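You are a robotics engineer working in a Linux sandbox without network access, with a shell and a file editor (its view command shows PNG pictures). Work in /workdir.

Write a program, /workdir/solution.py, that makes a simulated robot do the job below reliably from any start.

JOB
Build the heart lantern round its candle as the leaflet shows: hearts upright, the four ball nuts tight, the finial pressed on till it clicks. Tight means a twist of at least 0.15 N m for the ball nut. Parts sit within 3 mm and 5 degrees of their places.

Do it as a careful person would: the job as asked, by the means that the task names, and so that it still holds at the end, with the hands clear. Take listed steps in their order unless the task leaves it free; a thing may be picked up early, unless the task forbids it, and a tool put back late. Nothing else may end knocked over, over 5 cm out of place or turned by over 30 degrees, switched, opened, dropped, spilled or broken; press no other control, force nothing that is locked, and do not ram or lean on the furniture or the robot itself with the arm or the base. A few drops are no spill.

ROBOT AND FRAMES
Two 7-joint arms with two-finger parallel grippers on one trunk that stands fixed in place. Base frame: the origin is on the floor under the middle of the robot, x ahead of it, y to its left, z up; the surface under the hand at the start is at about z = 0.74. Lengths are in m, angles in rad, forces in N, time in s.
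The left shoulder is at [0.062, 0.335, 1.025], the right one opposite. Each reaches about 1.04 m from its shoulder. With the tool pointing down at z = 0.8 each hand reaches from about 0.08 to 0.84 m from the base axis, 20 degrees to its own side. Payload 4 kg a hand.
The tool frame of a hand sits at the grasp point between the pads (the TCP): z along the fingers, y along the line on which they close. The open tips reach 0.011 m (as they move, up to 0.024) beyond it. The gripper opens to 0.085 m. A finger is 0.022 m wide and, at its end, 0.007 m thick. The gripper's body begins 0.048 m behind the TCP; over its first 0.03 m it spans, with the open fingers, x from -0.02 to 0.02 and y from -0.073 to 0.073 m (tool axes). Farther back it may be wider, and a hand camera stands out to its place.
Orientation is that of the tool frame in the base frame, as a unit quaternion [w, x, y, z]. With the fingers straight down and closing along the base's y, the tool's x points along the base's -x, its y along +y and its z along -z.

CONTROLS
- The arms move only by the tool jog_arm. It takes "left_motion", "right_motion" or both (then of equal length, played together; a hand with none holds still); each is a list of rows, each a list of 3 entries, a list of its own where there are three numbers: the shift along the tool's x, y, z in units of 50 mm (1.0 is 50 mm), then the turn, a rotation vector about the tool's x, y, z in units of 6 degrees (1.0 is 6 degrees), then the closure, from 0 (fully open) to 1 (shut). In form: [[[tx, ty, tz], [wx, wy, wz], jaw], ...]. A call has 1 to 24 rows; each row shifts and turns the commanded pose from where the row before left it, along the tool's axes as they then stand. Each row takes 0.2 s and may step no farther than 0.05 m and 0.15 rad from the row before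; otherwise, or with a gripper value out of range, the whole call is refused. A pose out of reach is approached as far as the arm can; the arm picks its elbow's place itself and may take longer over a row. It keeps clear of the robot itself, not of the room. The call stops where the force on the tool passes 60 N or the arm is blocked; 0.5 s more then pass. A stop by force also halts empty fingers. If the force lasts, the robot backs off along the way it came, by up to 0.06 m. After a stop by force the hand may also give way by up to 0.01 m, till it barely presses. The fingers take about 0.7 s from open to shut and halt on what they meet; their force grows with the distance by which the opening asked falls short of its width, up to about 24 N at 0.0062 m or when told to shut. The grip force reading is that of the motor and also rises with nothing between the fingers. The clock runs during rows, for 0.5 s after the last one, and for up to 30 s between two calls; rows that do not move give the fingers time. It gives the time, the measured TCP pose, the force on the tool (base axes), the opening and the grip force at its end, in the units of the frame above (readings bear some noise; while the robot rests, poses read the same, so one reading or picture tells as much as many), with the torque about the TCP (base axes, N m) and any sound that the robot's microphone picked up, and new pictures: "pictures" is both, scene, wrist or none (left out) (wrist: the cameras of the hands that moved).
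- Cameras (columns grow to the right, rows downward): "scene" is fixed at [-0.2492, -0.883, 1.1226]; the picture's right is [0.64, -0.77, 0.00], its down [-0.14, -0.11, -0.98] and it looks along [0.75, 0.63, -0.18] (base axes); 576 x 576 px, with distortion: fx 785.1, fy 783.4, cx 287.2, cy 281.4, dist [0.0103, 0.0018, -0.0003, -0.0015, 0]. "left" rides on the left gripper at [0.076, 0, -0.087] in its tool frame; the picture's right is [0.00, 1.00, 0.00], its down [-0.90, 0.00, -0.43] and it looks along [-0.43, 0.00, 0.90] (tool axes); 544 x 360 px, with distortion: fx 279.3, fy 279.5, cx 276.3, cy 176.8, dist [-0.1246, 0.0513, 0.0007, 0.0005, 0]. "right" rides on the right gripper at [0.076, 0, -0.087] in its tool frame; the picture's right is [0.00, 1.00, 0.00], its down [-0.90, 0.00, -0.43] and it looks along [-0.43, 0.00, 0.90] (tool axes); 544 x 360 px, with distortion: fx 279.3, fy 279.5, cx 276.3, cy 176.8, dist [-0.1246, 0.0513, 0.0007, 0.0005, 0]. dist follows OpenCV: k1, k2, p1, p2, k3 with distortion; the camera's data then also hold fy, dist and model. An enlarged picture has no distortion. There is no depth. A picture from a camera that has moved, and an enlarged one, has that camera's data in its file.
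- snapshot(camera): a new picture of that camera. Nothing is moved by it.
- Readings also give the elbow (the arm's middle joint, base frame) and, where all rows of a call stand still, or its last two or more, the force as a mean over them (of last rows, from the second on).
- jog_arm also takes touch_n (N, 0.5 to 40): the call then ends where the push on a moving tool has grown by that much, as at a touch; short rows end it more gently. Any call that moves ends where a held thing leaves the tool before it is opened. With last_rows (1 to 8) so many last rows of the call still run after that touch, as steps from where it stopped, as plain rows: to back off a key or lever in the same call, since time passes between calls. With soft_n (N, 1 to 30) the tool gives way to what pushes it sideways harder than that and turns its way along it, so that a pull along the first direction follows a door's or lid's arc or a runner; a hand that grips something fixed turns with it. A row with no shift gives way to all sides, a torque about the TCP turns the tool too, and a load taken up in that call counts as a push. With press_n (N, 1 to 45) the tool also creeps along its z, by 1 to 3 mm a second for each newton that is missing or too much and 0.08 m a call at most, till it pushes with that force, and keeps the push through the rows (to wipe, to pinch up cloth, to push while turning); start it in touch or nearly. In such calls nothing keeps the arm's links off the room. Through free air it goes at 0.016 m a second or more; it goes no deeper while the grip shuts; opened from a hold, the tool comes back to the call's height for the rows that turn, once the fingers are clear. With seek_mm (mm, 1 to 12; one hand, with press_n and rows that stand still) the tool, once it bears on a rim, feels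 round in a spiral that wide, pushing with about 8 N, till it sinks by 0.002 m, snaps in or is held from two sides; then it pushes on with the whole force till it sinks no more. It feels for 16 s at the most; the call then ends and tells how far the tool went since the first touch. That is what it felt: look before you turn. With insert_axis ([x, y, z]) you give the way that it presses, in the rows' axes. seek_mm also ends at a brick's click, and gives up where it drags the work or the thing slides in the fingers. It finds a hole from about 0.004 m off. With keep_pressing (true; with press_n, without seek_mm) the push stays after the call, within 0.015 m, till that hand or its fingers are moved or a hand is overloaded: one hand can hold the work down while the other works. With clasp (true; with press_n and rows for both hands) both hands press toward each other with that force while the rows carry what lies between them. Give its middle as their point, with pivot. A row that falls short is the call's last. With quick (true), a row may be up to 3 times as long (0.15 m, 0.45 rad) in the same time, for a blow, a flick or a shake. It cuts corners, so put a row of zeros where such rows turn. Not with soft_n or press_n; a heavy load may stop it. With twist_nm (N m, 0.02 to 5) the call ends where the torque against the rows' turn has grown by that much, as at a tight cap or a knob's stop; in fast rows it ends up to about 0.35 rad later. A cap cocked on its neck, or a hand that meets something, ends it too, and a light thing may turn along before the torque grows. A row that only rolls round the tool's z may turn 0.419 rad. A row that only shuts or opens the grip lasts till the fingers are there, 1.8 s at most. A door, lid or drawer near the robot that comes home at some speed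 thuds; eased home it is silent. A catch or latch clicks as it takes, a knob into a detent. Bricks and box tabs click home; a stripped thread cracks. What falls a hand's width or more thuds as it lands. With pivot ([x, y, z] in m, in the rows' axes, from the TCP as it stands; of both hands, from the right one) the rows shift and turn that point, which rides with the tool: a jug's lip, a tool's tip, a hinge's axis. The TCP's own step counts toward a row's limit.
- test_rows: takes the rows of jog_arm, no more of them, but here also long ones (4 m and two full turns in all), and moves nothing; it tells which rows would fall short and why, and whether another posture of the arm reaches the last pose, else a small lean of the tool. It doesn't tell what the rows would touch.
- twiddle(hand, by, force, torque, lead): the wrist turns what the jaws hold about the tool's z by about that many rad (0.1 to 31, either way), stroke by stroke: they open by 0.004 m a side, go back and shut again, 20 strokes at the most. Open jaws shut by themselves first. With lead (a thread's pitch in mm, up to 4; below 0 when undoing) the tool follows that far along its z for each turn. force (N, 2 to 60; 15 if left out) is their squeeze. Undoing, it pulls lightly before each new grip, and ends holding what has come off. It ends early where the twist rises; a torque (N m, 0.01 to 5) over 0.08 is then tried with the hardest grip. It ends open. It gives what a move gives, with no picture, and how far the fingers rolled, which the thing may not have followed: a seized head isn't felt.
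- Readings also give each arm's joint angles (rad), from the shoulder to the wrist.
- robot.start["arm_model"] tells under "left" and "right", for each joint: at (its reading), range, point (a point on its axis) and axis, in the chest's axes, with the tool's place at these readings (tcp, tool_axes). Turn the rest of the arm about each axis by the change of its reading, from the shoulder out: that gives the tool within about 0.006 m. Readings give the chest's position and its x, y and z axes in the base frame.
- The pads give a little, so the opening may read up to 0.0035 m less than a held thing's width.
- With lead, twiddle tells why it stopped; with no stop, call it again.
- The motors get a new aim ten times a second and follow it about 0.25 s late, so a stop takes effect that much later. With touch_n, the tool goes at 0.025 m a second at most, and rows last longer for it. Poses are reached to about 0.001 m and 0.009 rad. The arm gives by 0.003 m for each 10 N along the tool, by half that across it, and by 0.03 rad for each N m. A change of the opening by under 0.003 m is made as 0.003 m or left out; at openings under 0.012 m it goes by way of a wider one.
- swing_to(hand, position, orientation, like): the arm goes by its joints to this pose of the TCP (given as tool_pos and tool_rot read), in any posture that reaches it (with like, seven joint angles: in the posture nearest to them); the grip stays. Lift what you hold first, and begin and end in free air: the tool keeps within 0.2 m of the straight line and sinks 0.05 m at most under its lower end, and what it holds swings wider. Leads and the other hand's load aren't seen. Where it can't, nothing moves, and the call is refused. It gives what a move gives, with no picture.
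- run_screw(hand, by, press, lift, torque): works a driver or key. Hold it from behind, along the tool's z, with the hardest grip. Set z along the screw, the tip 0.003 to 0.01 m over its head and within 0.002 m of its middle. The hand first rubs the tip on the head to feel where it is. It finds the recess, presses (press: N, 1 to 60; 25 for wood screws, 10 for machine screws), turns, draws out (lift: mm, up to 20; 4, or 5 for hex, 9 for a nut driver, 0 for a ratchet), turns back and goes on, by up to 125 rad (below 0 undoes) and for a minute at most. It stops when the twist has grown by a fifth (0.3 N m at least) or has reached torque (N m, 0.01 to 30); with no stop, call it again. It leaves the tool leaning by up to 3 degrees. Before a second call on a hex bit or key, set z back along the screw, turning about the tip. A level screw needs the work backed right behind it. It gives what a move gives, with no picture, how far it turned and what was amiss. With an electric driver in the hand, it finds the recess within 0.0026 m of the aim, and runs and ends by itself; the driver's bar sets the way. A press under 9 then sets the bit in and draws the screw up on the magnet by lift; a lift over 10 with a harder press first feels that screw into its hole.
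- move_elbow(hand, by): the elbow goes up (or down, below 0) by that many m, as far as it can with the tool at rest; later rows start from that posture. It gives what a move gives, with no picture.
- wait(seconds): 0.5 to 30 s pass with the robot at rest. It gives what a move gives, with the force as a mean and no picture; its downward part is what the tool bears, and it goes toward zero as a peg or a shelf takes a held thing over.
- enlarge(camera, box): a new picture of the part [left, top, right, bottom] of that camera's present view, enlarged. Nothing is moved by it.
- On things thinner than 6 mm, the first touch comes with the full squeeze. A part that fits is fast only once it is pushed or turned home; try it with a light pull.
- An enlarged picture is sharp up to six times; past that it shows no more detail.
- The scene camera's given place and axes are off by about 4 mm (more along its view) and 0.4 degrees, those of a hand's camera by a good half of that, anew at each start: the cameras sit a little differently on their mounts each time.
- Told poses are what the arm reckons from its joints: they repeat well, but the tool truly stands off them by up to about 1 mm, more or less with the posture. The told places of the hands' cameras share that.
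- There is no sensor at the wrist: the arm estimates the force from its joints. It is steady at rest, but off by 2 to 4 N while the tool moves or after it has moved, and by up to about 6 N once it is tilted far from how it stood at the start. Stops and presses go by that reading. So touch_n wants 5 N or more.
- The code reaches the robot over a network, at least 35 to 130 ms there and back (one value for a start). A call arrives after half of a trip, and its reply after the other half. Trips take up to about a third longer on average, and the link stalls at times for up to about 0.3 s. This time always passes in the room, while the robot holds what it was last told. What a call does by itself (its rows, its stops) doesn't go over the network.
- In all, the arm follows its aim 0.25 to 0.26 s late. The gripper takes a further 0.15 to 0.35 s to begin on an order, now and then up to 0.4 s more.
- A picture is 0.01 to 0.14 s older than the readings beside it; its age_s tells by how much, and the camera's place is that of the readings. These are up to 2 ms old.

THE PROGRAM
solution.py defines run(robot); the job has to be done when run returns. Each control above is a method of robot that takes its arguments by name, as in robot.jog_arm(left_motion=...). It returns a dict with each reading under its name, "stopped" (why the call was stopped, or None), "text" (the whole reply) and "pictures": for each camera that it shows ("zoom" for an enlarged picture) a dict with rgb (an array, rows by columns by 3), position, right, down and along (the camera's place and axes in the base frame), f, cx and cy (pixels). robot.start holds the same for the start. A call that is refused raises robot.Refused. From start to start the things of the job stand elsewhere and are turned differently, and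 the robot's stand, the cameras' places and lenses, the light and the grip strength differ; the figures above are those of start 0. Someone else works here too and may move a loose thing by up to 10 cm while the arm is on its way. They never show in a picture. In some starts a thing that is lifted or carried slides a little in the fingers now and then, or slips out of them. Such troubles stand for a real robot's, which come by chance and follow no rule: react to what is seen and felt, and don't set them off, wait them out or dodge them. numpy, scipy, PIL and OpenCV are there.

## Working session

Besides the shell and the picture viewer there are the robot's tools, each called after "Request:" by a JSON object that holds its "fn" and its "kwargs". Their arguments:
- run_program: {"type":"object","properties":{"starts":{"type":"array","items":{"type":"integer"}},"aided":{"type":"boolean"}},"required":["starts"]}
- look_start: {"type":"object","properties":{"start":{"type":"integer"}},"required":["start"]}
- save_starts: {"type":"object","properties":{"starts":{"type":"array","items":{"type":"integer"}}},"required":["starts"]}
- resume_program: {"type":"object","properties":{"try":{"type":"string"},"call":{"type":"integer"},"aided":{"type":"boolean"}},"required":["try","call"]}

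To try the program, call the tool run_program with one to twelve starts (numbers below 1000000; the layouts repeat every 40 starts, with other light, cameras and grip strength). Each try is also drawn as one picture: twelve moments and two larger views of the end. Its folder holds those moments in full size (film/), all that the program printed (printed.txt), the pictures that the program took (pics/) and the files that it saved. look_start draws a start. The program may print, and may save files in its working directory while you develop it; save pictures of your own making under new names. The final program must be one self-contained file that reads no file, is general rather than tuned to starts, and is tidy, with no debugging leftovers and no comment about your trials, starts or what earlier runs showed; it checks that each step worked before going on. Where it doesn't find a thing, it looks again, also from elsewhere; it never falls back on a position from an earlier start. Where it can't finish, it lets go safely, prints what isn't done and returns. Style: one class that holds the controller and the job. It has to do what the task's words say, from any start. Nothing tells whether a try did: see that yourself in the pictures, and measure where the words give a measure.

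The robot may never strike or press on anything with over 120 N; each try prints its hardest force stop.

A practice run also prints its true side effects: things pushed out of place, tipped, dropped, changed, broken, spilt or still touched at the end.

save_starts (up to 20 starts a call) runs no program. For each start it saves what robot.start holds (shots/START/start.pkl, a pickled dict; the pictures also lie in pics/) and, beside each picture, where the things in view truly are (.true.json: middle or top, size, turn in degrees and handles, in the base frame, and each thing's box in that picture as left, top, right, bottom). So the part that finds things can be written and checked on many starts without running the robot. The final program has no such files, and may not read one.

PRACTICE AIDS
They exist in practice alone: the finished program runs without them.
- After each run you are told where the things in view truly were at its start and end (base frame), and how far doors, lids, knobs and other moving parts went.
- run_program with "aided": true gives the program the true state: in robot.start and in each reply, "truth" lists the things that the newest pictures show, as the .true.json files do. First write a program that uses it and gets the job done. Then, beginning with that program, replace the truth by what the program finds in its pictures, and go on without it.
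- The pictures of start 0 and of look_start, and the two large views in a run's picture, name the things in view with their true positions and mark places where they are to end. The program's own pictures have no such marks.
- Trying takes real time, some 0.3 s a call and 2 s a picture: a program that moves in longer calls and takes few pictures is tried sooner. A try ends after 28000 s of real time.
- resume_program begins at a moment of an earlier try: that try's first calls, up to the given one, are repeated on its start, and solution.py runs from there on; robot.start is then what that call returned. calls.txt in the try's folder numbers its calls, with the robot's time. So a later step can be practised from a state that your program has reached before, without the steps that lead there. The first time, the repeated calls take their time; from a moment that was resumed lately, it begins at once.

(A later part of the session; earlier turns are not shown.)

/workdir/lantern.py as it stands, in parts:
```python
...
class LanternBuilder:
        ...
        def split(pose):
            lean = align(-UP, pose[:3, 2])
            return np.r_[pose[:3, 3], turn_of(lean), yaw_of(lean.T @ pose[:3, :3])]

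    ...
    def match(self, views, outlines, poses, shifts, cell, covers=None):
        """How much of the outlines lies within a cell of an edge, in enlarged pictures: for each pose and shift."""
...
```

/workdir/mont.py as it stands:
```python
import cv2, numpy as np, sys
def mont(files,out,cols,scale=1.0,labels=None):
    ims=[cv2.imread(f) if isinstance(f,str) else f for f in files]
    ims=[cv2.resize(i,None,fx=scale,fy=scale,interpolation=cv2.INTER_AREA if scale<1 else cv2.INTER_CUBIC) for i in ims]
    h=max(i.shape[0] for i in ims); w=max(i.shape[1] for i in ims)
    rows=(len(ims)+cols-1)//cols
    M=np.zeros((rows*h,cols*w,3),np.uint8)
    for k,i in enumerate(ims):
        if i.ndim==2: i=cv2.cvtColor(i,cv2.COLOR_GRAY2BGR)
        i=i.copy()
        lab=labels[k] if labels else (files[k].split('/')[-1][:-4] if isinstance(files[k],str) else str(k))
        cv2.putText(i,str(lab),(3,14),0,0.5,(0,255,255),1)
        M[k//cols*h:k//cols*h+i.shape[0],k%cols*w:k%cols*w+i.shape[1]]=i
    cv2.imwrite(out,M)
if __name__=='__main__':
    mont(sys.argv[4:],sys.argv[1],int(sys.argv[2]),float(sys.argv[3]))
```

View /workdir/v/a.png

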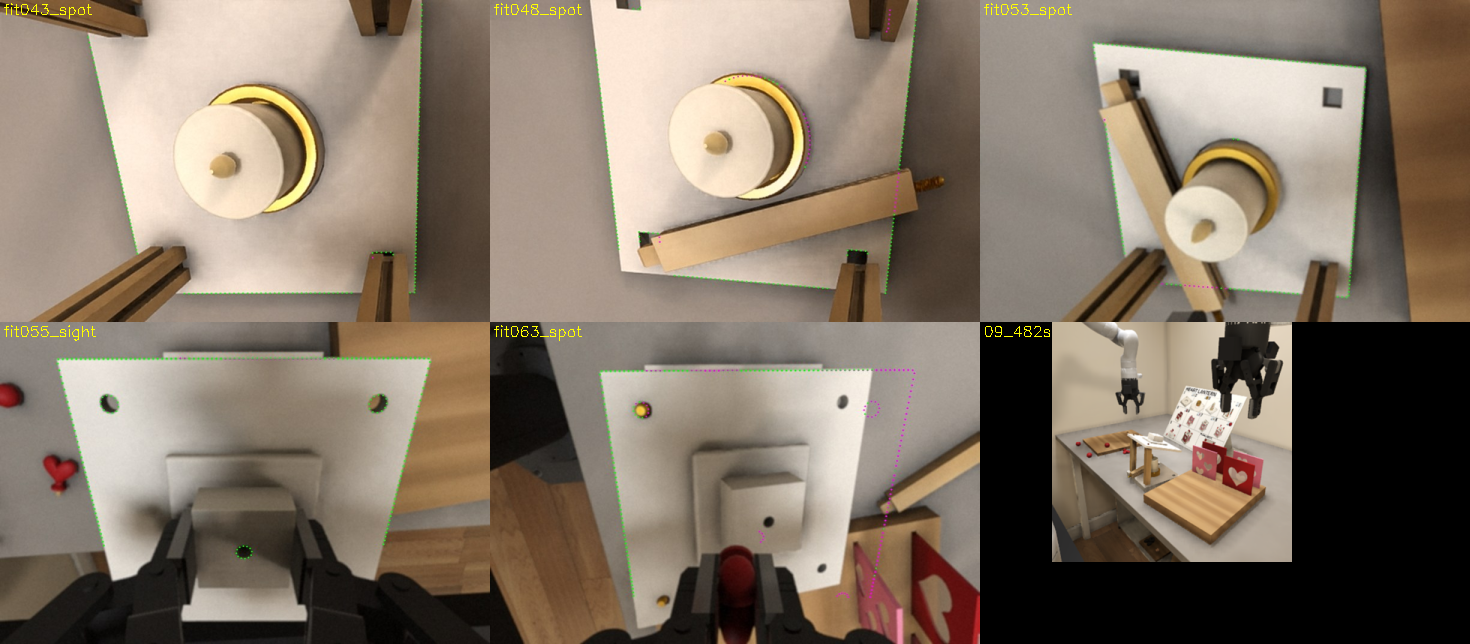

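```bash
cd /workdir/runs/052_start302 && awk '/#45[0-9] /{f=1} f' log.txt | cut -c1-190 | head -90; ls | grep fit | tail -42 | head -20
```

```text
  #450 t793 r  (498.6,-3.1,976.0) y-4.0 t0.0 F [0.3, 2.5, 0.2] Mz -0.04 w56.1 q-0.2,-0.8    
== CKPT the_roof call 450 t 792.8 real 1359
  #451 t795 r  (498.4,-3.9,1079.7) y-4.0 t0.0 F [1.3, 2.6, 0.3] Mz 0.05 w56.1 q-0.2,-0.8    
  #452 t798 r  (450.4,-385.8,1079.6) y0.0 t0.0 F [1.1, 2.4, 0.3] Mz 0.03 w56.1 q-0.1,0.1    
  #453 t800 l  (476.3,239.6,1079.8) y-14.7 t0.3 F [-0.9, 1.3, 0.1] Mz -0.03 w45.9 q0.2,0.1    
  #454 t802 l  (475.1,240.0,839.3) y-14.6 t0.2 F [0.0, 0.3, 1.0] Mz 0.11 w45.9 q0.1,0.1    
  locate finial 0.90 (476.1,240.9,762.0) y-105.0 t87.7
  fit64 spot #455 (476.2,240.6,762.0) y-104.4 t87.7 d [ 0.  -0.2  0. ] q0.86
  #456 t804 l  (477.4,241.1,805.3) y-14.6 t0.2 F [0.6, -0.1, 0.2] Mz 0.08 w45.9 q0.1,0.2    
  #457 t806 l  (476.2,240.2,779.4) y-14.7 t0.2 F [-0.4, -0.3, 1.7] Mz 0.05 w45.9 q0.1,0.2  {'touch_n': 8.0}  
  #458 t807 l  (477.0,240.1,780.1) y-14.7 t0.1 F [-0.4, -0.6, 2.3] Mz 0.02 w35.4 q0.1,0.2    
  #459 t808 l  (477.2,240.7,791.9) y-14.6 t0.1 F [-0.5, -0.4, -0.6] Mz -0.05 w35.4 q0.1,0.2    
  #460 t811 l  (476.7,240.7,991.7) y-14.7 t0.1 F [0.2, 0.7, -0.5] Mz 0.07 w35.4 q0.1,0.1    
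  #461 t815 l  (520.0,-223.9,991.4) y89.5 t36.7 F [-1.6, 0.5, 0.2] Mz 0.03 w35.4 q0.2,-1.9    
  #462 t817 l  (519.4,-223.4,891.9) y89.4 t36.7 F [-0.4, -1.0, 1.3] Mz 0.11 w35.4 q0.2,-1.7    
  fit65 sight #463 (518.7,-234.8,877.4) y-0.4 t55.4 d [ 0.1  0.2 -0.3] q0.80
  fit66 sight #463 (518.7,-234.9,877.4) y-0.5 t55.4 d [0.1 0.2 0.3] q0.80
  SIGHT #463 finial [0.3 0.1 0.1] 0.4deg q0.80
  #464 t820 r  (518.8,-271.7,1079.8) y-0.3 t55.4 F [0.2, 2.4, 1.3] Mz -0.3 w27.9 q-0.2,0.5    
  #465 t822 r  (518.8,-271.5,903.9) y-0.2 t55.5 F [-0.8, 0.8, 2.0] Mz -0.33 w27.9 q-0.2,0.8    
  #466 t824 r  (518.9,-238.1,881.6) y-0.2 t55.5 F [0.2, 1.8, 2.1] Mz -0.16 w27.9 q-0.2,0.9  {'touch_n': 8.0}  
  #467 t826 r  (519.2,-238.9,881.2) y-0.4 t55.4 F [0.8, 0.1, 1.3] Mz -0.11 w13.6 q-0.2,0.9    
  #468 t827 l  (519.4,-223.6,891.6) y89.4 t36.7 F [0.2, -0.1, 0.4] Mz 0.09 w46.2 q0.2,-1.7    
  #469 t829 l  (519.3,-193.0,932.7) y89.4 t36.7 F [-0.5, -1.0, 0.8] Mz 0.17 w46.2 q0.2,-1.7    
  #470 t830 l  (519.5,-194.5,1080.4) y89.4 t36.6 F [-0.3, 0.3, 0.5] Mz 0.06 w46.2 q0.3,-2.0    
  #471 t835 l  (447.9,384.6,1081.9) y0.0 t0.2 F [-0.3, -0.2, -1.1] Mz 0.16 w46.2 q0.3,0.2    
  #472 t836 r  (518.7,-239.0,1018.4) y-0.2 t55.5 F [-0.8, 1.6, 1.7] Mz -0.37 w13.6 q-0.2,0.6    
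  #473 t841 r  (497.0,-2.9,1018.4) y86.1 t0.2 F [1.2, 1.2, 0.5] Mz 0.01 w13.6 q-0.3,0.7    
  #474 t842 r  (497.2,-3.1,978.1) y86.0 t0.2 F [0.6, 2.2, 0.3] Mz -0.08 w13.6 q-0.3,0.7    
  locate roof 0.88 (497.9,-3.8,888.0) y-3.9 t0.0
  fit67 spot #475 (498.5,-4.0,888.0) y-4.0 t0.0 d [ 0.5 -0.3  0. ] q0.99
  fit68 sight #476 (497.6,-3.2,972.0) y85.5 t0.5 d [ 0.7  0.1 -0.9] q1.00
  fit69 sight #476 (497.5,-2.6,972.4) y85.5 t0.6 d [ 0.5 -1.4 -0.5] q0.92
  SIGHT #476 finial [0.1 0.7 0.9] 0.7deg q1.00
  #477 t844 r  (497.2,-3.9,972.1) y86.1 t0.2 F [0.0, 0.7, 0.0] Mz 0.02 w13.6 q-0.3,0.7    
  #478 t846 r  (497.8,-3.0,965.7) y86.1 t0.3 F [1.6, 0.2, 1.3] Mz -0.03 w13.6 q-0.3,0.7  {'touch_n': 6} STOP 4: touch 
  #479 t863 r  (497.8,-2.3,965.0) y85.8 t0.4 F [-0.8, 0.2, 10.2] Mz 0.06 w13.6 q-0.3,0.7  {'press_n': 10, 'seek_mm': 4}  {'the right tool went since the first touch': [-0.0002, 0.001, -0.000
  #480 t864 r  (497.6,-4.3,973.7) y86.4 t0.5 F [0.3, 0.6, 0.4] Mz -0.05 w13.6 q-0.3,0.7    
  #481 t865 r  (497.6,-4.3,973.6) y86.8 t0.6 F [0.5, 0.8, -0.5] Mz 0.05 w13.6 q-0.3,0.7    
  locate roof 0.94 (498.5,-2.8,888.0) y-4.0 t0.0
  fit70 spot #482 (498.3,-2.7,888.0) y-3.8 t0.0 d [-0.2  0.1  0. ] q0.86
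  fit71 sight #483 (498.4,-5.6,967.5) y86.3 t7.7 d [-0.1 -1.1  0.2] q1.00
  fit72 sight #483 (498.4,-5.8,967.4) y86.3 t8.2 d [-0.1 -1.2  0.1] q1.00
  SIGHT #483 finial [-1.1 -0.1 -0.2] 7.9deg q1.00
  #484 t868 r  (497.4,-0.4,978.6) y86.6 t8.4 F [1.4, 0.9, -0.6] Mz -0.03 w13.6 q-0.3,0.7    
  fit73 sight #485 (498.2,-3.2,972.8) y86.4 t0.7 d [-0.  -0.6 -0.2] q1.00
  fit74 sight #485 (498.2,-3.2,972.8) y86.4 t0.7 d [-0.  -0.6 -0.2] q1.00
  SIGHT #485 finial [-0.6  0.   0.3] 0.9deg q1.00
  #486 t869 r  (497.8,-0.5,978.8) y86.7 t8.7 F [1.6, 1.5, -1.0] Mz -0.02 w13.6 q-0.3,0.7    
  fit75 sight #487 (498.2,-3.2,972.8) y86.4 t0.5 d [ 0.1 -0.2 -0.1] q1.00
  fit76 sight #487 (498.2,-3.2,972.9) y86.4 t0.5 d [ 0.  -0.7 -0.6] q1.00
  SIGHT #487 finial [-0.1  0.1  0.1] 0.2deg q1.00
  #488 t870 r  (498.2,-0.1,971.3) y86.7 t8.7 F [1.1, 1.6, 0.5] Mz 0.07 w13.6 q-0.3,0.7    
  #489 t872 r  (498.1,-0.0,965.2) y86.7 t8.8 F [0.7, 2.5, -0.3] Mz -0.09 w13.6 q-0.3,0.7  {'touch_n': 6} STOP 4: touch 
  #490 t889 r  (500.2,-2.3,965.3) y86.7 t8.6 F [0.4, 2.5, 6.9] Mz -0.01 w13.6 q-0.3,0.7  {'press_n': 10, 'seek_mm': 4}  {'the right tool went since the first touch': [0.0017, -0.0025, 0.0002
  #491 t890 r  (498.5,-1.0,974.5) y86.7 t9.0 F [1.4, 1.2, -0.6] Mz -0.08 w13.6 q-0.3,0.7    
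  #492 t891 r  (498.3,-1.5,974.6) y86.2 t9.7 F [0.0, 2.1, 1.5] Mz 0.06 w13.6 q-0.3,0.7    
  locate roof 0.94 (498.3,-3.9,888.0) y-3.8 t0.0
  fit77 spot #493 (498.7,-3.2,888.0) y-3.9 t0.0 d [0.4 0.7 0. ] q0.93
  fit78 sight #494 (498.6,-4.9,968.8) y86.0 t0.9 d [-0.   0.   0.4] q1.00
  fit79 sight #494 (498.6,-4.9,968.8) y86.0 t0.9 d [-0.   0.   0.4] q1.00
  SIGHT #494 finial [-0.  -0.  -0.4] 1.3deg q1.00
  #495 t893 r  (498.0,-0.2,978.1) y86.2 t10.5 F [1.7, 1.5, 0.9] Mz -0.07 w13.6 q-0.3,0.7    
  fit80 sight #496 (498.3,-3.3,972.6) y86.1 t0.3 d [-0. -0.  0.] q1.00
  fit81 sight #496 (498.3,-3.3,972.6) y86.1 t0.3 d [-0. -0.  0.] q1.00
  SIGHT #496 finial [-0. -0. -0.] 0.1deg q1.00
  #497 t894 r  (497.6,-0.1,970.3) y86.2 t10.5 F [1.3, 2.8, 0.2] Mz -0.03 w13.6 q-0.3,0.7    
  #498 t896 r  (498.2,-0.4,964.8) y86.2 t10.5 F [0.8, 1.8, 1.4] Mz -0.11 w13.6 q-0.3,0.7  {'touch_n': 6} STOP 4: touch 
  #499 t913 r  (498.0,-3.4,964.1) y86.2 t10.3 F [0.2, 0.0, 7.6] Mz 0.04 w13.6 q-0.3,0.7  {'press_n': 10, 'seek_mm': 4}  {'the right tool went since the first touch': [-0.0002, -0.003, -0.001
  #500 t914 r  (497.8,-0.1,973.4) y86.4 t10.5 F [1.7, 2.4, 1.2] Mz 0.09 w13.6 q-0.3,0.7    
  #501 t915 r  (497.7,-0.1,973.4) y86.4 t10.5 F [1.8, 2.5, 1.5] Mz 0.08 w13.6 q-0.3,0.7    
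  locate roof 0.95 (498.7,-3.2,888.0) y-3.9 t0.0
  fit82 spot #502 (498.8,-2.5,888.0) y-3.9 t0.0 d [0.1 0.7 0. ] q0.97
  fit83 sight #503 (498.4,-2.4,968.9) y86.5 t5.8 d [-0.   0.5  1. ] q0.95
  fit84 sight #503 (498.4,-2.5,968.9) y86.5 t6.1 d [-0.1 -0.5  0.6] q0.95
  SIGHT #503 finial [ 0.3 -0.1 -1.1] 5.6deg q0.95
  #504 t918 r  (498.1,1.1,977.5) y86.0 t16.4 F [1.1, 0.8, 0.0] Mz 0.02 w13.6 q-0.2,0.7    
  fit85 sight #505 (498.1,-2.5,972.9) y85.9 t0.7 d [-0.  -0.4 -0.1] q0.97
  fit86 sight #505 (498.0,-2.4,972.8) y86.0 t0.4 d [-0.1 -0.3  0.4] q0.97
  SIGHT #505 finial [-0.4  0.   0.2] 0.9deg q0.97
  #506 t919 r  (497.6,1.1,977.4) y85.9 t17.1 F [2.1, 1.1, -0.2] Mz -0.07 w13.6 q-0.2,0.7    
  fit87 sight #507 (498.0,-2.5,973.1) y85.7 t0.1 d [ 0.  -0.1 -0. ] q0.97
  fit88 sight #507 (498.0,-2.5,973.1) y85.7 t0.1 d [ 0.  -0.1 -0. ] q0.97
  SIGHT #507 finial [-0.  0.  0.] 0.1deg q0.97
  #508 t920 r  (498.0,1.2,969.4) y86.0 t17.1 F [1.7, 1.2, 0.1] Mz 0.0 w13.6 q-0.2,0.6    
  #509 t922 r  (498.1,1.7,963.8) y86.0 t17.1 F [0.3, 1.9, 0.2] Mz -0.01 w13.6 q-0.2,0.6  {'touch_n': 6} STOP 4: touch 
  #510 t939 r  (501.8,-0.2,964.2) y86.0 t17.1 F [-0.2, 2.8, 7.6] Mz 0.0 w13.6 q-0.2,0.7  {'press_n': 10, 'seek_mm': 4}  {'the right tool went since the first touch': [0.0036, -0.0012, 0.0002
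  #511 t940 r  (499.2,0.1,971.5) y86.3 t17.3 F [2.3, 1.1, -0.7] Mz -0.14 w13.6 q-0.2,0.7    
  TROUBLE #511 the finial didn't go into its seat | stretch>attempt>advance>fit_finial>insert
== CKPT trouble4 call 512 t 940.0 real 1791
fit063_sight.jpg
fit064_spot.jpg
fit065_sight.jpg
fit066_sight.jpg
fit067_spot.jpg
fit068_sight.jpg
fit069_sight.jpg
fit070_spot.jpg
fit071_sight.jpg
fit072_sight.jpg
fit073_sight.jpg
fit074_sight.jpg
fit075_sight.jpg
fit076_sight.jpg
fit077_spot.jpg
fit078_sight.jpg
fit079_sight.jpg
fit080_sight.jpg
fit081_sight.jpg
fit082_spot.jpg
```

```bash
cd /workdir/runs/052_start302 && python3 /workdir/mont.py /workdir/v/a.png 3 0.62 fit065_sight.jpg fit067_spot.jpg fit068_sight.jpg fit071_sight.jpg fit075_sight.jpg fit082_spot.jpg; cd /workdir; for d in runs/038_* runs/041_* runs/052_*; do echo $d $(grep -c seek_mm $d/log.txt) $(grep "touch_n': 6}" $d/log.txt | awk '$4 ~ /,9[4-7][0-9]\.[0-9]\)/ && /w1[34]\./ {split($4,a,","); printf "%s ", a[3]}'); done
```

```text
runs/038_start167 0 956.7)
runs/038_start169 1 965.6)
runs/038_start170 0 960.4)
runs/038_start178 0 957.6)
runs/038_start200 0 959.2)
runs/038_start207 0 957.8)
runs/038_start209 0
runs/038_start210 0 960.2)
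runs/038_start211 1 965.1)
runs/038_start213 0 958.8)
runs/038_start215 0 961.0)
runs/038_start217 0 959.7)
runs/041_start201 1 966.8)
runs/041_start202 0 959.0)
runs/041_start204 0 959.1)
runs/041_start205 1 964.3)
runs/041_start208 0 957.8)
runs/041_start212 0
runs/041_start218 0 958.9)
runs/041_start219 1 967.3)
runs/041_start249 1 963.4)
runs/041_start251 0 960.4)
runs/041_start253 0 957.6)
runs/041_start257 0 959.1)
runs/052_start300 0
runs/052_start301 1 960.2)
runs/052_start302 7 965.7) 965.2) 964.8) 963.8) 963.6) 962.3) 960.3)
runs/052_start303 0
runs/052_start304 0
runs/052_start305 0 959.5)
runs/052_start306 0
runs/052_start307 1 968.3) 960.1)
runs/052_start308 0 958.1)
runs/052_start309 0
runs/052_start310 0
runs/052_start311 0 952.8)
```

View /workdir/v/a.png

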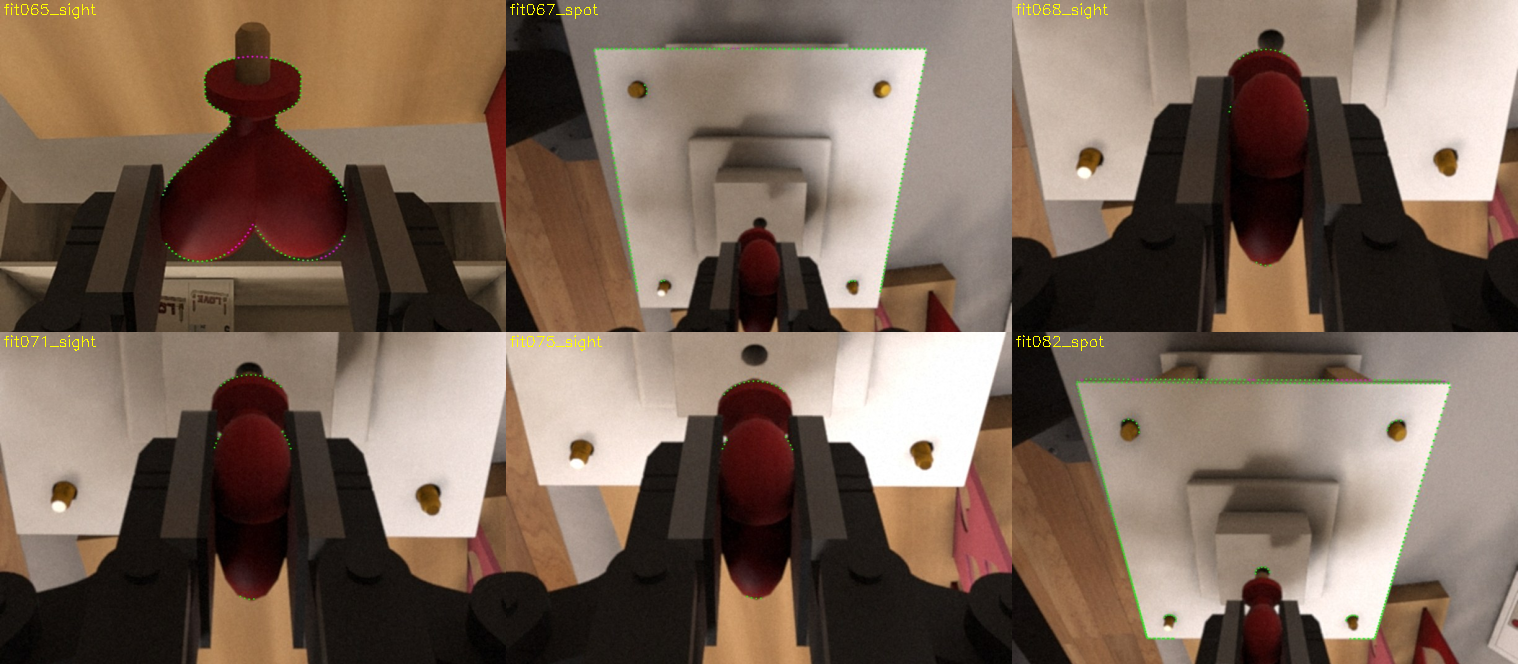

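```bash
cd /workdir; for d in runs/038_start169 runs/038_start211 runs/041_start201 runs/041_start205 runs/041_start219 runs/041_start249 runs/052_start301 runs/052_start307 runs/038_start200 runs/041_start202 runs/041_start204; do echo $d; awk '/CKPT tightening_nut_4|CKPT the_roof/{n=0; delete L} {L[n++]=$0} END{for(i=0;i<n;i++) print L[i]}' $d/log.txt | grep -A40 "w13\.[0-9]" | grep "spot\|SIGHT\|touch_n': 6\|press_n" | sed 's/F \[/F[/; s/q-\?[0-9.]*,-\?[0-9.]*//; s/the right tool went since the first touch/went/; s/it sank and bears again, or is held from two sides/sank/' | cut -c1-190; done
```

```text
runs/038_start169
  fit152 spot #869 (490.7,-9.5,888.0) y-1.6 t0.0 d [-0.3 -0.3  0. ] q0.94
  SIGHT #870 finial [-1.2 -0.   1.6] 1.9deg q1.00
  SIGHT #872 finial [-0.3  0.1  0.2] 0.6deg q1.00
  #874 t2133 r  (491.1,-8.7,965.6) y89.0 t1.9 F[-0.5, -0.8, 3.7] Mz -0.16 w13.6  {'touch_n': 6} STOP 4: touch 
  #875 t2142 r  (484.9,-9.7,954.6) y89.0 t1.7 F[-0.9, 0.6, 1.7] Mz -0.17 w13.6  {'press_n': 10, 'seek_mm': 4} STOP 3: sank {'went': [-0.0061, -0.0006, -0.0112], 'heard': 'snap'}
  #876 t2144 r  (485.2,-9.4,954.1) y89.2 t1.8 F[-4.9, -2.8, 17.5] Mz -0.13 w13.6  {'press_n': 18}  
runs/038_start211
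  fit146 spot #837 (529.1,-0.4,888.0) y-2.6 t0.0 d [ 0.8 -0.3  0. ] q0.98
  SIGHT #838 finial [-1.3 -0.   1.6] 0.7deg q1.00
  SIGHT #840 finial [-0.2 -0.   0.2] 0.3deg q1.00
  #842 t2062 r  (528.6,0.2,965.1) y87.9 t0.3 F[0.3, 1.2, -0.8] Mz 0.09 w13.4  {'touch_n': 6} STOP 4: touch 
  #843 t2069 r  (531.9,1.9,955.5) y87.9 t0.2 F[-0.2, 1.9, -0.1] Mz 0.14 w13.4  {'press_n': 10, 'seek_mm': 4} STOP 3: sank {'went': [0.0028, 0.0011, -0.0094], 'heard': 'snap'}
  #844 t2071 r  (532.0,2.2,955.4) y87.9 t0.7 F[-4.6, -1.6, 18.8] Mz 0.15 w13.4  {'press_n': 18}  
runs/041_start201
  fit128 spot #608 (492.8,-9.9,888.0) y-1.8 t0.0 d [ 0.6 -0.6  0. ] q1.00
  SIGHT #609 finial [-1.4 -0.   1.5] 0.7deg q1.00
  SIGHT #611 finial [-0.2  0.   0.2] 0.4deg q1.00
  #613 t1764 r  (492.7,-8.9,966.8) y88.9 t0.6 F[1.6, 0.8, -0.2] Mz 0.29 w13.6   {'touch_n': 6} STOP 4: touch 
  #614 t1772 r  (489.0,-8.9,956.3) y88.7 t0.6 F[0.5, -0.2, -0.1] Mz 0.04 w13.6   {'press_n': 10, 'seek_mm': 4} STOP 3: sank {'went': [-0.0035, -0.0003, -0.0106], 'heard': 'snap'}
  #615 t1775 r  (489.3,-8.6,954.7) y88.7 t1.1 F[-2.1, -2.1, 16.7] Mz 0.11 w13.6   {'press_n': 18}  
runs/041_start205
  fit130 spot #561 (504.6,2.3,888.0) y-1.9 t0.0 d [ 0.3 -0.6  0. ] q0.97
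  SIGHT #562 finial [-0.5  0.3  0.6] 1.3deg q1.00
  SIGHT #564 finial [-0.3  0.   0.3] 0.7deg q1.00
  #566 t1665 r  (504.9,1.3,964.3) y89.3 t0.9 F[-0.7, 0.1, -1.2] Mz 0.04 w13.7   {'touch_n': 6} STOP 4: touch 
  #567 t1682 r  (504.8,1.5,956.0) y89.1 t0.8 F[-0.9, -0.3, 8.1] Mz -0.07 w13.7   {'press_n': 10, 'seek_mm': 4}  {'went': [-0.0001, 0.0003, -0.0008]}
  #568 t1685 r  (505.0,2.1,952.8) y89.2 t0.9 F[-3.5, -2.8, 16.9] Mz -0.06 w13.7   {'press_n': 18}  {'heard': 'snap'}
runs/041_start219
  #657 t1876 r  (494.7,-12.1,959.4) y89.0 t1.1 F[-2.4, 0.6, 7.7] Mz 0.23 w13.7   {'press_n': 10, 'seek_mm': 4}  {'went': [0.0, 0.0003, -0.0001]}
  #658 t1878 r  (494.5,-11.9,958.7) y89.8 t1.2 F[-5.7, -1.1, 16.8] Mz 0.26 w13.7   {'press_n': 18}  {'heard': 'snap'}
runs/041_start249
  fit135 spot #615 (491.9,-7.8,888.0) y-3.1 t0.0 d [-0.1  0.2  0. ] q0.93
  SIGHT #616 finial [-0.5 -0.  -0.3] 1.0deg q1.00
  SIGHT #618 finial [ 0.1 -0.  -0.1] 0.5deg q1.00
  #620 t1858 r  (492.2,-7.7,963.4) y87.5 t0.5 F[-1.1, 2.4, -1.3] Mz 0.0 w13.7   {'touch_n': 6} STOP 4: touch 
  #621 t1876 r  (493.3,-8.7,955.8) y88.1 t0.8 F[-1.4, 3.0, 6.1] Mz 0.07 w13.7   {'press_n': 10, 'seek_mm': 4}  {'went': [0.0008, -0.001, -0.002]}
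  #622 t1878 r  (493.5,-8.0,949.5) y87.7 t1.3 F[-3.1, 2.8, 17.1] Mz 0.14 w13.7   {'press_n': 18}  {'heard': 'snap'}
runs/052_start301
  fit103 spot #602 (488.6,-9.4,888.0) y-0.2 t0.0 d [-0.4  0.2  0. ] q0.98
  SIGHT #603 finial [ 0.7  0.1 -0. ] 2.2deg q1.00
  SIGHT #605 finial [ 0.4 -0.1 -0.3] 0.7deg q1.00
  #607 t1117 r  (488.5,-8.8,960.2) y90.5 t2.1 F[-0.1, 1.2, 2.5] Mz -0.06 w13.9   {'touch_n': 6} STOP 5: touch 
  #608 t1134 r  (488.5,-8.8,959.6) y91.6 t2.4 F[-0.5, 0.6, 8.2] Mz -0.04 w13.6   {'press_n': 10, 'seek_mm': 4}  {'went': [-0.0002, 0.0001, -0.0002]}
  #609 t1136 r  (488.9,-8.1,958.2) y90.5 t2.5 F[-2.6, 0.2, 19.3] Mz -0.05 w13.6   {'press_n': 18}  {'heard': 'snap'}
runs/052_start307
  fit93 spot #595 (528.7,3.1,888.0) y-0.8 t0.0 d [-0.1 -0.1  0. ] q0.93
  SIGHT #596 finial [-2.2  0.1  3. ] 0.9deg q1.00
  SIGHT #598 finial [-0.3 -0.1  0.3] 0.4deg q1.00
  #600 t1077 r  (529.3,4.6,968.3) y89.9 t0.6 F[-1.4, 1.6, 0.1] Mz 0.1 w13.7   {'touch_n': 6} STOP 4: touch 
  #601 t1094 r  (528.8,4.3,968.4) y90.9 t1.3 F[0.1, 1.6, 7.9] Mz -0.08 w13.7   {'press_n': 10, 'seek_mm': 4}  {'went': [-0.0005, -0.0005, 0.0]}
  fit98 spot #604 (528.2,3.0,888.0) y-0.8 t0.0 d [-0.5 -0.   0. ] q0.98
  SIGHT #605 finial [ 0.4 -0.  -0.4] 0.4deg q1.00
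  SIGHT #607 finial [ 0.2 -0.1 -0.2] 0.4deg q1.00
  #609 t1102 r  (529.0,3.8,960.1) y90.3 t0.6 F[-3.3, 2.3, 0.9] Mz 0.07 w13.7   {'touch_n': 6} STOP 5: touch {'heard': 'snap'}
  #610 t1104 r  (529.4,4.3,959.6) y90.3 t1.2 F[-2.2, -1.2, 18.0] Mz -0.11 w13.7   {'press_n': 18}  
runs/038_start200
  fit130 spot #680 (528.9,4.7,888.0) y-1.0 t0.0 d [0.2 0.2 0. ] q0.99
  SIGHT #681 finial [0.2 0.2 2.1] 1.5deg q1.00
  SIGHT #683 finial [-0.3  0.   0.3] 0.5deg q1.00
  #685 t1869 r  (528.9,4.4,959.2) y90.0 t1.6 F[-0.6, -1.2, 0.1] Mz 0.12 w13.7  {'touch_n': 6} STOP 5: touch 
  #686 t1872 r  (528.9,3.9,958.0) y89.8 t1.8 F[-3.4, -5.1, 17.1] Mz 0.11 w13.7  {'press_n': 18}  {'heard': 'snap'}
runs/041_start202
  fit127 spot #564 (491.0,-8.9,888.0) y-2.2 t0.0 d [-0.2 -0.6  0. ] q0.98
  SIGHT #565 finial [-1.4  0.4  0.6] 0.6deg q1.00
  SIGHT #567 finial [-0.1  0.   0.1] 0.2deg q1.00
  #569 t1714 r  (490.9,-8.4,959.0) y88.3 t0.7 F[-2.5, -0.6, 0.7] Mz 0.05 w13.7   {'touch_n': 6} STOP 5: touch 
  #570 t1717 r  (491.3,-8.1,958.2) y88.4 t1.1 F[-5.6, -3.2, 17.9] Mz 0.06 w13.7   {'press_n': 18}  
  #571 t1720 r  (491.0,-6.8,948.4) y88.2 t1.4 F[-7.5, -3.7, 25.9] Mz 0.0 w13.7   {'press_n': 26}  {'heard': 'snap'}
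runs/041_start204
  fit126 spot #590 (492.9,-9.1,888.0) y-1.5 t0.0 d [-0.1  0.3  0. ] q0.94
  SIGHT #591 finial [-1.  -0.1  2.1] 0.6deg q1.00
  SIGHT #593 finial [ 0.  -0.1  0.1] 0.2deg q0.94
  #595 t1739 r  (492.7,-8.4,959.1) y88.7 t0.7 F[1.3, 0.0, 3.1] Mz 0.16 w13.5   {'touch_n': 6} STOP 5: touch 
  #596 t1742 r  (493.2,-8.6,957.2) y88.5 t0.7 F[-2.5, -2.6, 17.8] Mz 0.19 w13.5   {'press_n': 18}  {'heard': 'snap'}
```

```bash
cd /workdir; python3 - <<'EOF'
import glob,re
for r,n in (('052_start300',338),('052_start306',365),('052_start304',447),('052_start309',314)):
    fs=sorted(glob.glob(f'runs/{r}/pics/*.png'))
    print(r,len(fs),[f.split('/')[-1] for f in fs if n-1<=int(re.match(r'\d+',f.split('/')[-1]).group())<=n+20][:14], fs[-3:])
EOF
grep -A14 "TROUBLE #338" runs/052_start300/log.txt | cut -c1-150;  grep -A60 "TROUBLE #365" runs/052_start306/log.txt | grep -v "^  #" | cut -c1-150
```

```text
052_start300 111 ['337_zoom.png', '340_zoom.png', '343_zoom.png', '347_zoom.png', '351_zoom.png', '354_zoom.png'] ['runs/052_start300/pics/499_scene.png', 'runs/052_start300/pics/500_left.png', 'runs/052_start300/pics/501_right.png']
052_start306 120 ['368_zoom.png', '378_zoom.png', '379_scene.png', '382_zoom.png', '385_zoom.png'] ['runs/052_start306/pics/536_scene.png', 'runs/052_start306/pics/537_left.png', 'runs/052_start306/pics/538_right.png']
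052_start304 137 ['446_zoom.png', '449_zoom.png', '457_zoom.png', '458_zoom.png', '466_zoom.png'] ['runs/052_start304/pics/619_scene.png', 'runs/052_start304/pics/620_left.png', 'runs/052_start304/pics/621_right.png']
052_start309 109 ['315_zoom.png', '316_zoom.png', '318_zoom.png', '325_zoom.png'] ['runs/052_start309/pics/482_scene.png', 'runs/052_start309/pics/483_left.png', 'runs/052_start309/pics/484_right.png']
  TROUBLE #338 finial dropped on purpose at (549.2,-126.4,975.2) y8.3 t66.2 | fit_finial>hand_over>carry>settle>travel
== CKPT trouble3 call 339 t 567.3 real 951
  #340 t569 l  (550.8,-117.4,1082.1) y100.5 t26.8 F [-0.1, -1.6, -0.4] Mz 0.06 w49.6 q-0.1,-2.3    
  #341 t573 l  (450.1,386.3,1079.1) y0.2 t0.3 F [-0.3, -1.3, 0.2] Mz 0.12 w49.6 q-0.2,0.1    
  #342 t574 r  (449.8,-385.9,1109.6) y-0.0 t0.3 F [-0.3, 1.0, 0.8] Mz -0.05 w56.0 q0.3,0.2    
  #343 t576 r  (499.5,-247.1,1109.3) y-0.1 t25.4 F [0.3, 0.6, 0.9] Mz -0.02 w56.0 q0.1,-0.3    
  #345 t577 r  (499.0,-246.8,1109.4) y-0.1 t25.5 F [0.4, 0.7, 0.8] Mz -0.01 w56.0 q0.1,-0.3    
  #346 t578 r  (418.9,-126.7,1109.9) y-0.1 t25.5 F [0.6, 0.1, 0.2] Mz 0.05 w56.0 q-0.2,-0.8    
  #348 t580 r  (498.8,-6.7,1109.8) y0.2 t25.3 F [0.1, 2.3, -1.4] Mz -0.13 w56.0 q-0.2,-0.9    
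  #349 t581 r  (498.4,-6.4,1111.0) y0.2 t25.3 F [-1.8, 1.8, -0.8] Mz -0.09 w56.0 q-0.2,-0.9    
  #351 t584 r  (499.2,-341.2,1109.5) y0.0 t25.4 F [-1.5, 3.8, -0.9] Mz -0.1 w56.0 q0.2,0.1    
  #352 t585 r  (499.3,-340.9,1109.4) y0.0 t25.4 F [-1.4, 3.8, -1.0] Mz -0.1 w56.0 q0.2,0.1    
  #354 t586 r  (499.3,-340.4,1109.6) y0.0 t25.4 F [-1.4, 3.7, -1.0] Mz -0.11 w56.0 q0.2,0.1    
  #355 t588 r  (420.1,-220.8,1109.4) y0.2 t25.4 F [1.1, 1.2, -1.2] Mz 0.07 w56.0 q-0.1,-0.5    
  #357 t589 r  (420.0,-220.7,1109.7) y0.2 t25.3 F [1.0, 1.3, -1.3] Mz 0.06 w56.0 q-0.1,-0.5    
  TROUBLE #365 finial dropped on purpose at (520.0,244.3,915.8) y-0.0 t46.1 | fit_finial>hand_over>carry>settle>travel
== CKPT trouble3 call 366 t 617.9 real 1034
  locate finial 0.61 (455.8,294.6,762.0) y146.0 t87.7
  fit56 confirm #393 (455.6,294.6,762.0) y146.7 t87.7 d [-0.2  0.1  0. ] q0.38
  locate finial 0.59 (455.8,295.0,762.0) y146.0 t87.7
  fit57 confirm #421 (455.3,294.8,761.6) y147.4 t87.7 d [-0.5 -0.2 -0.4] q0.36
```

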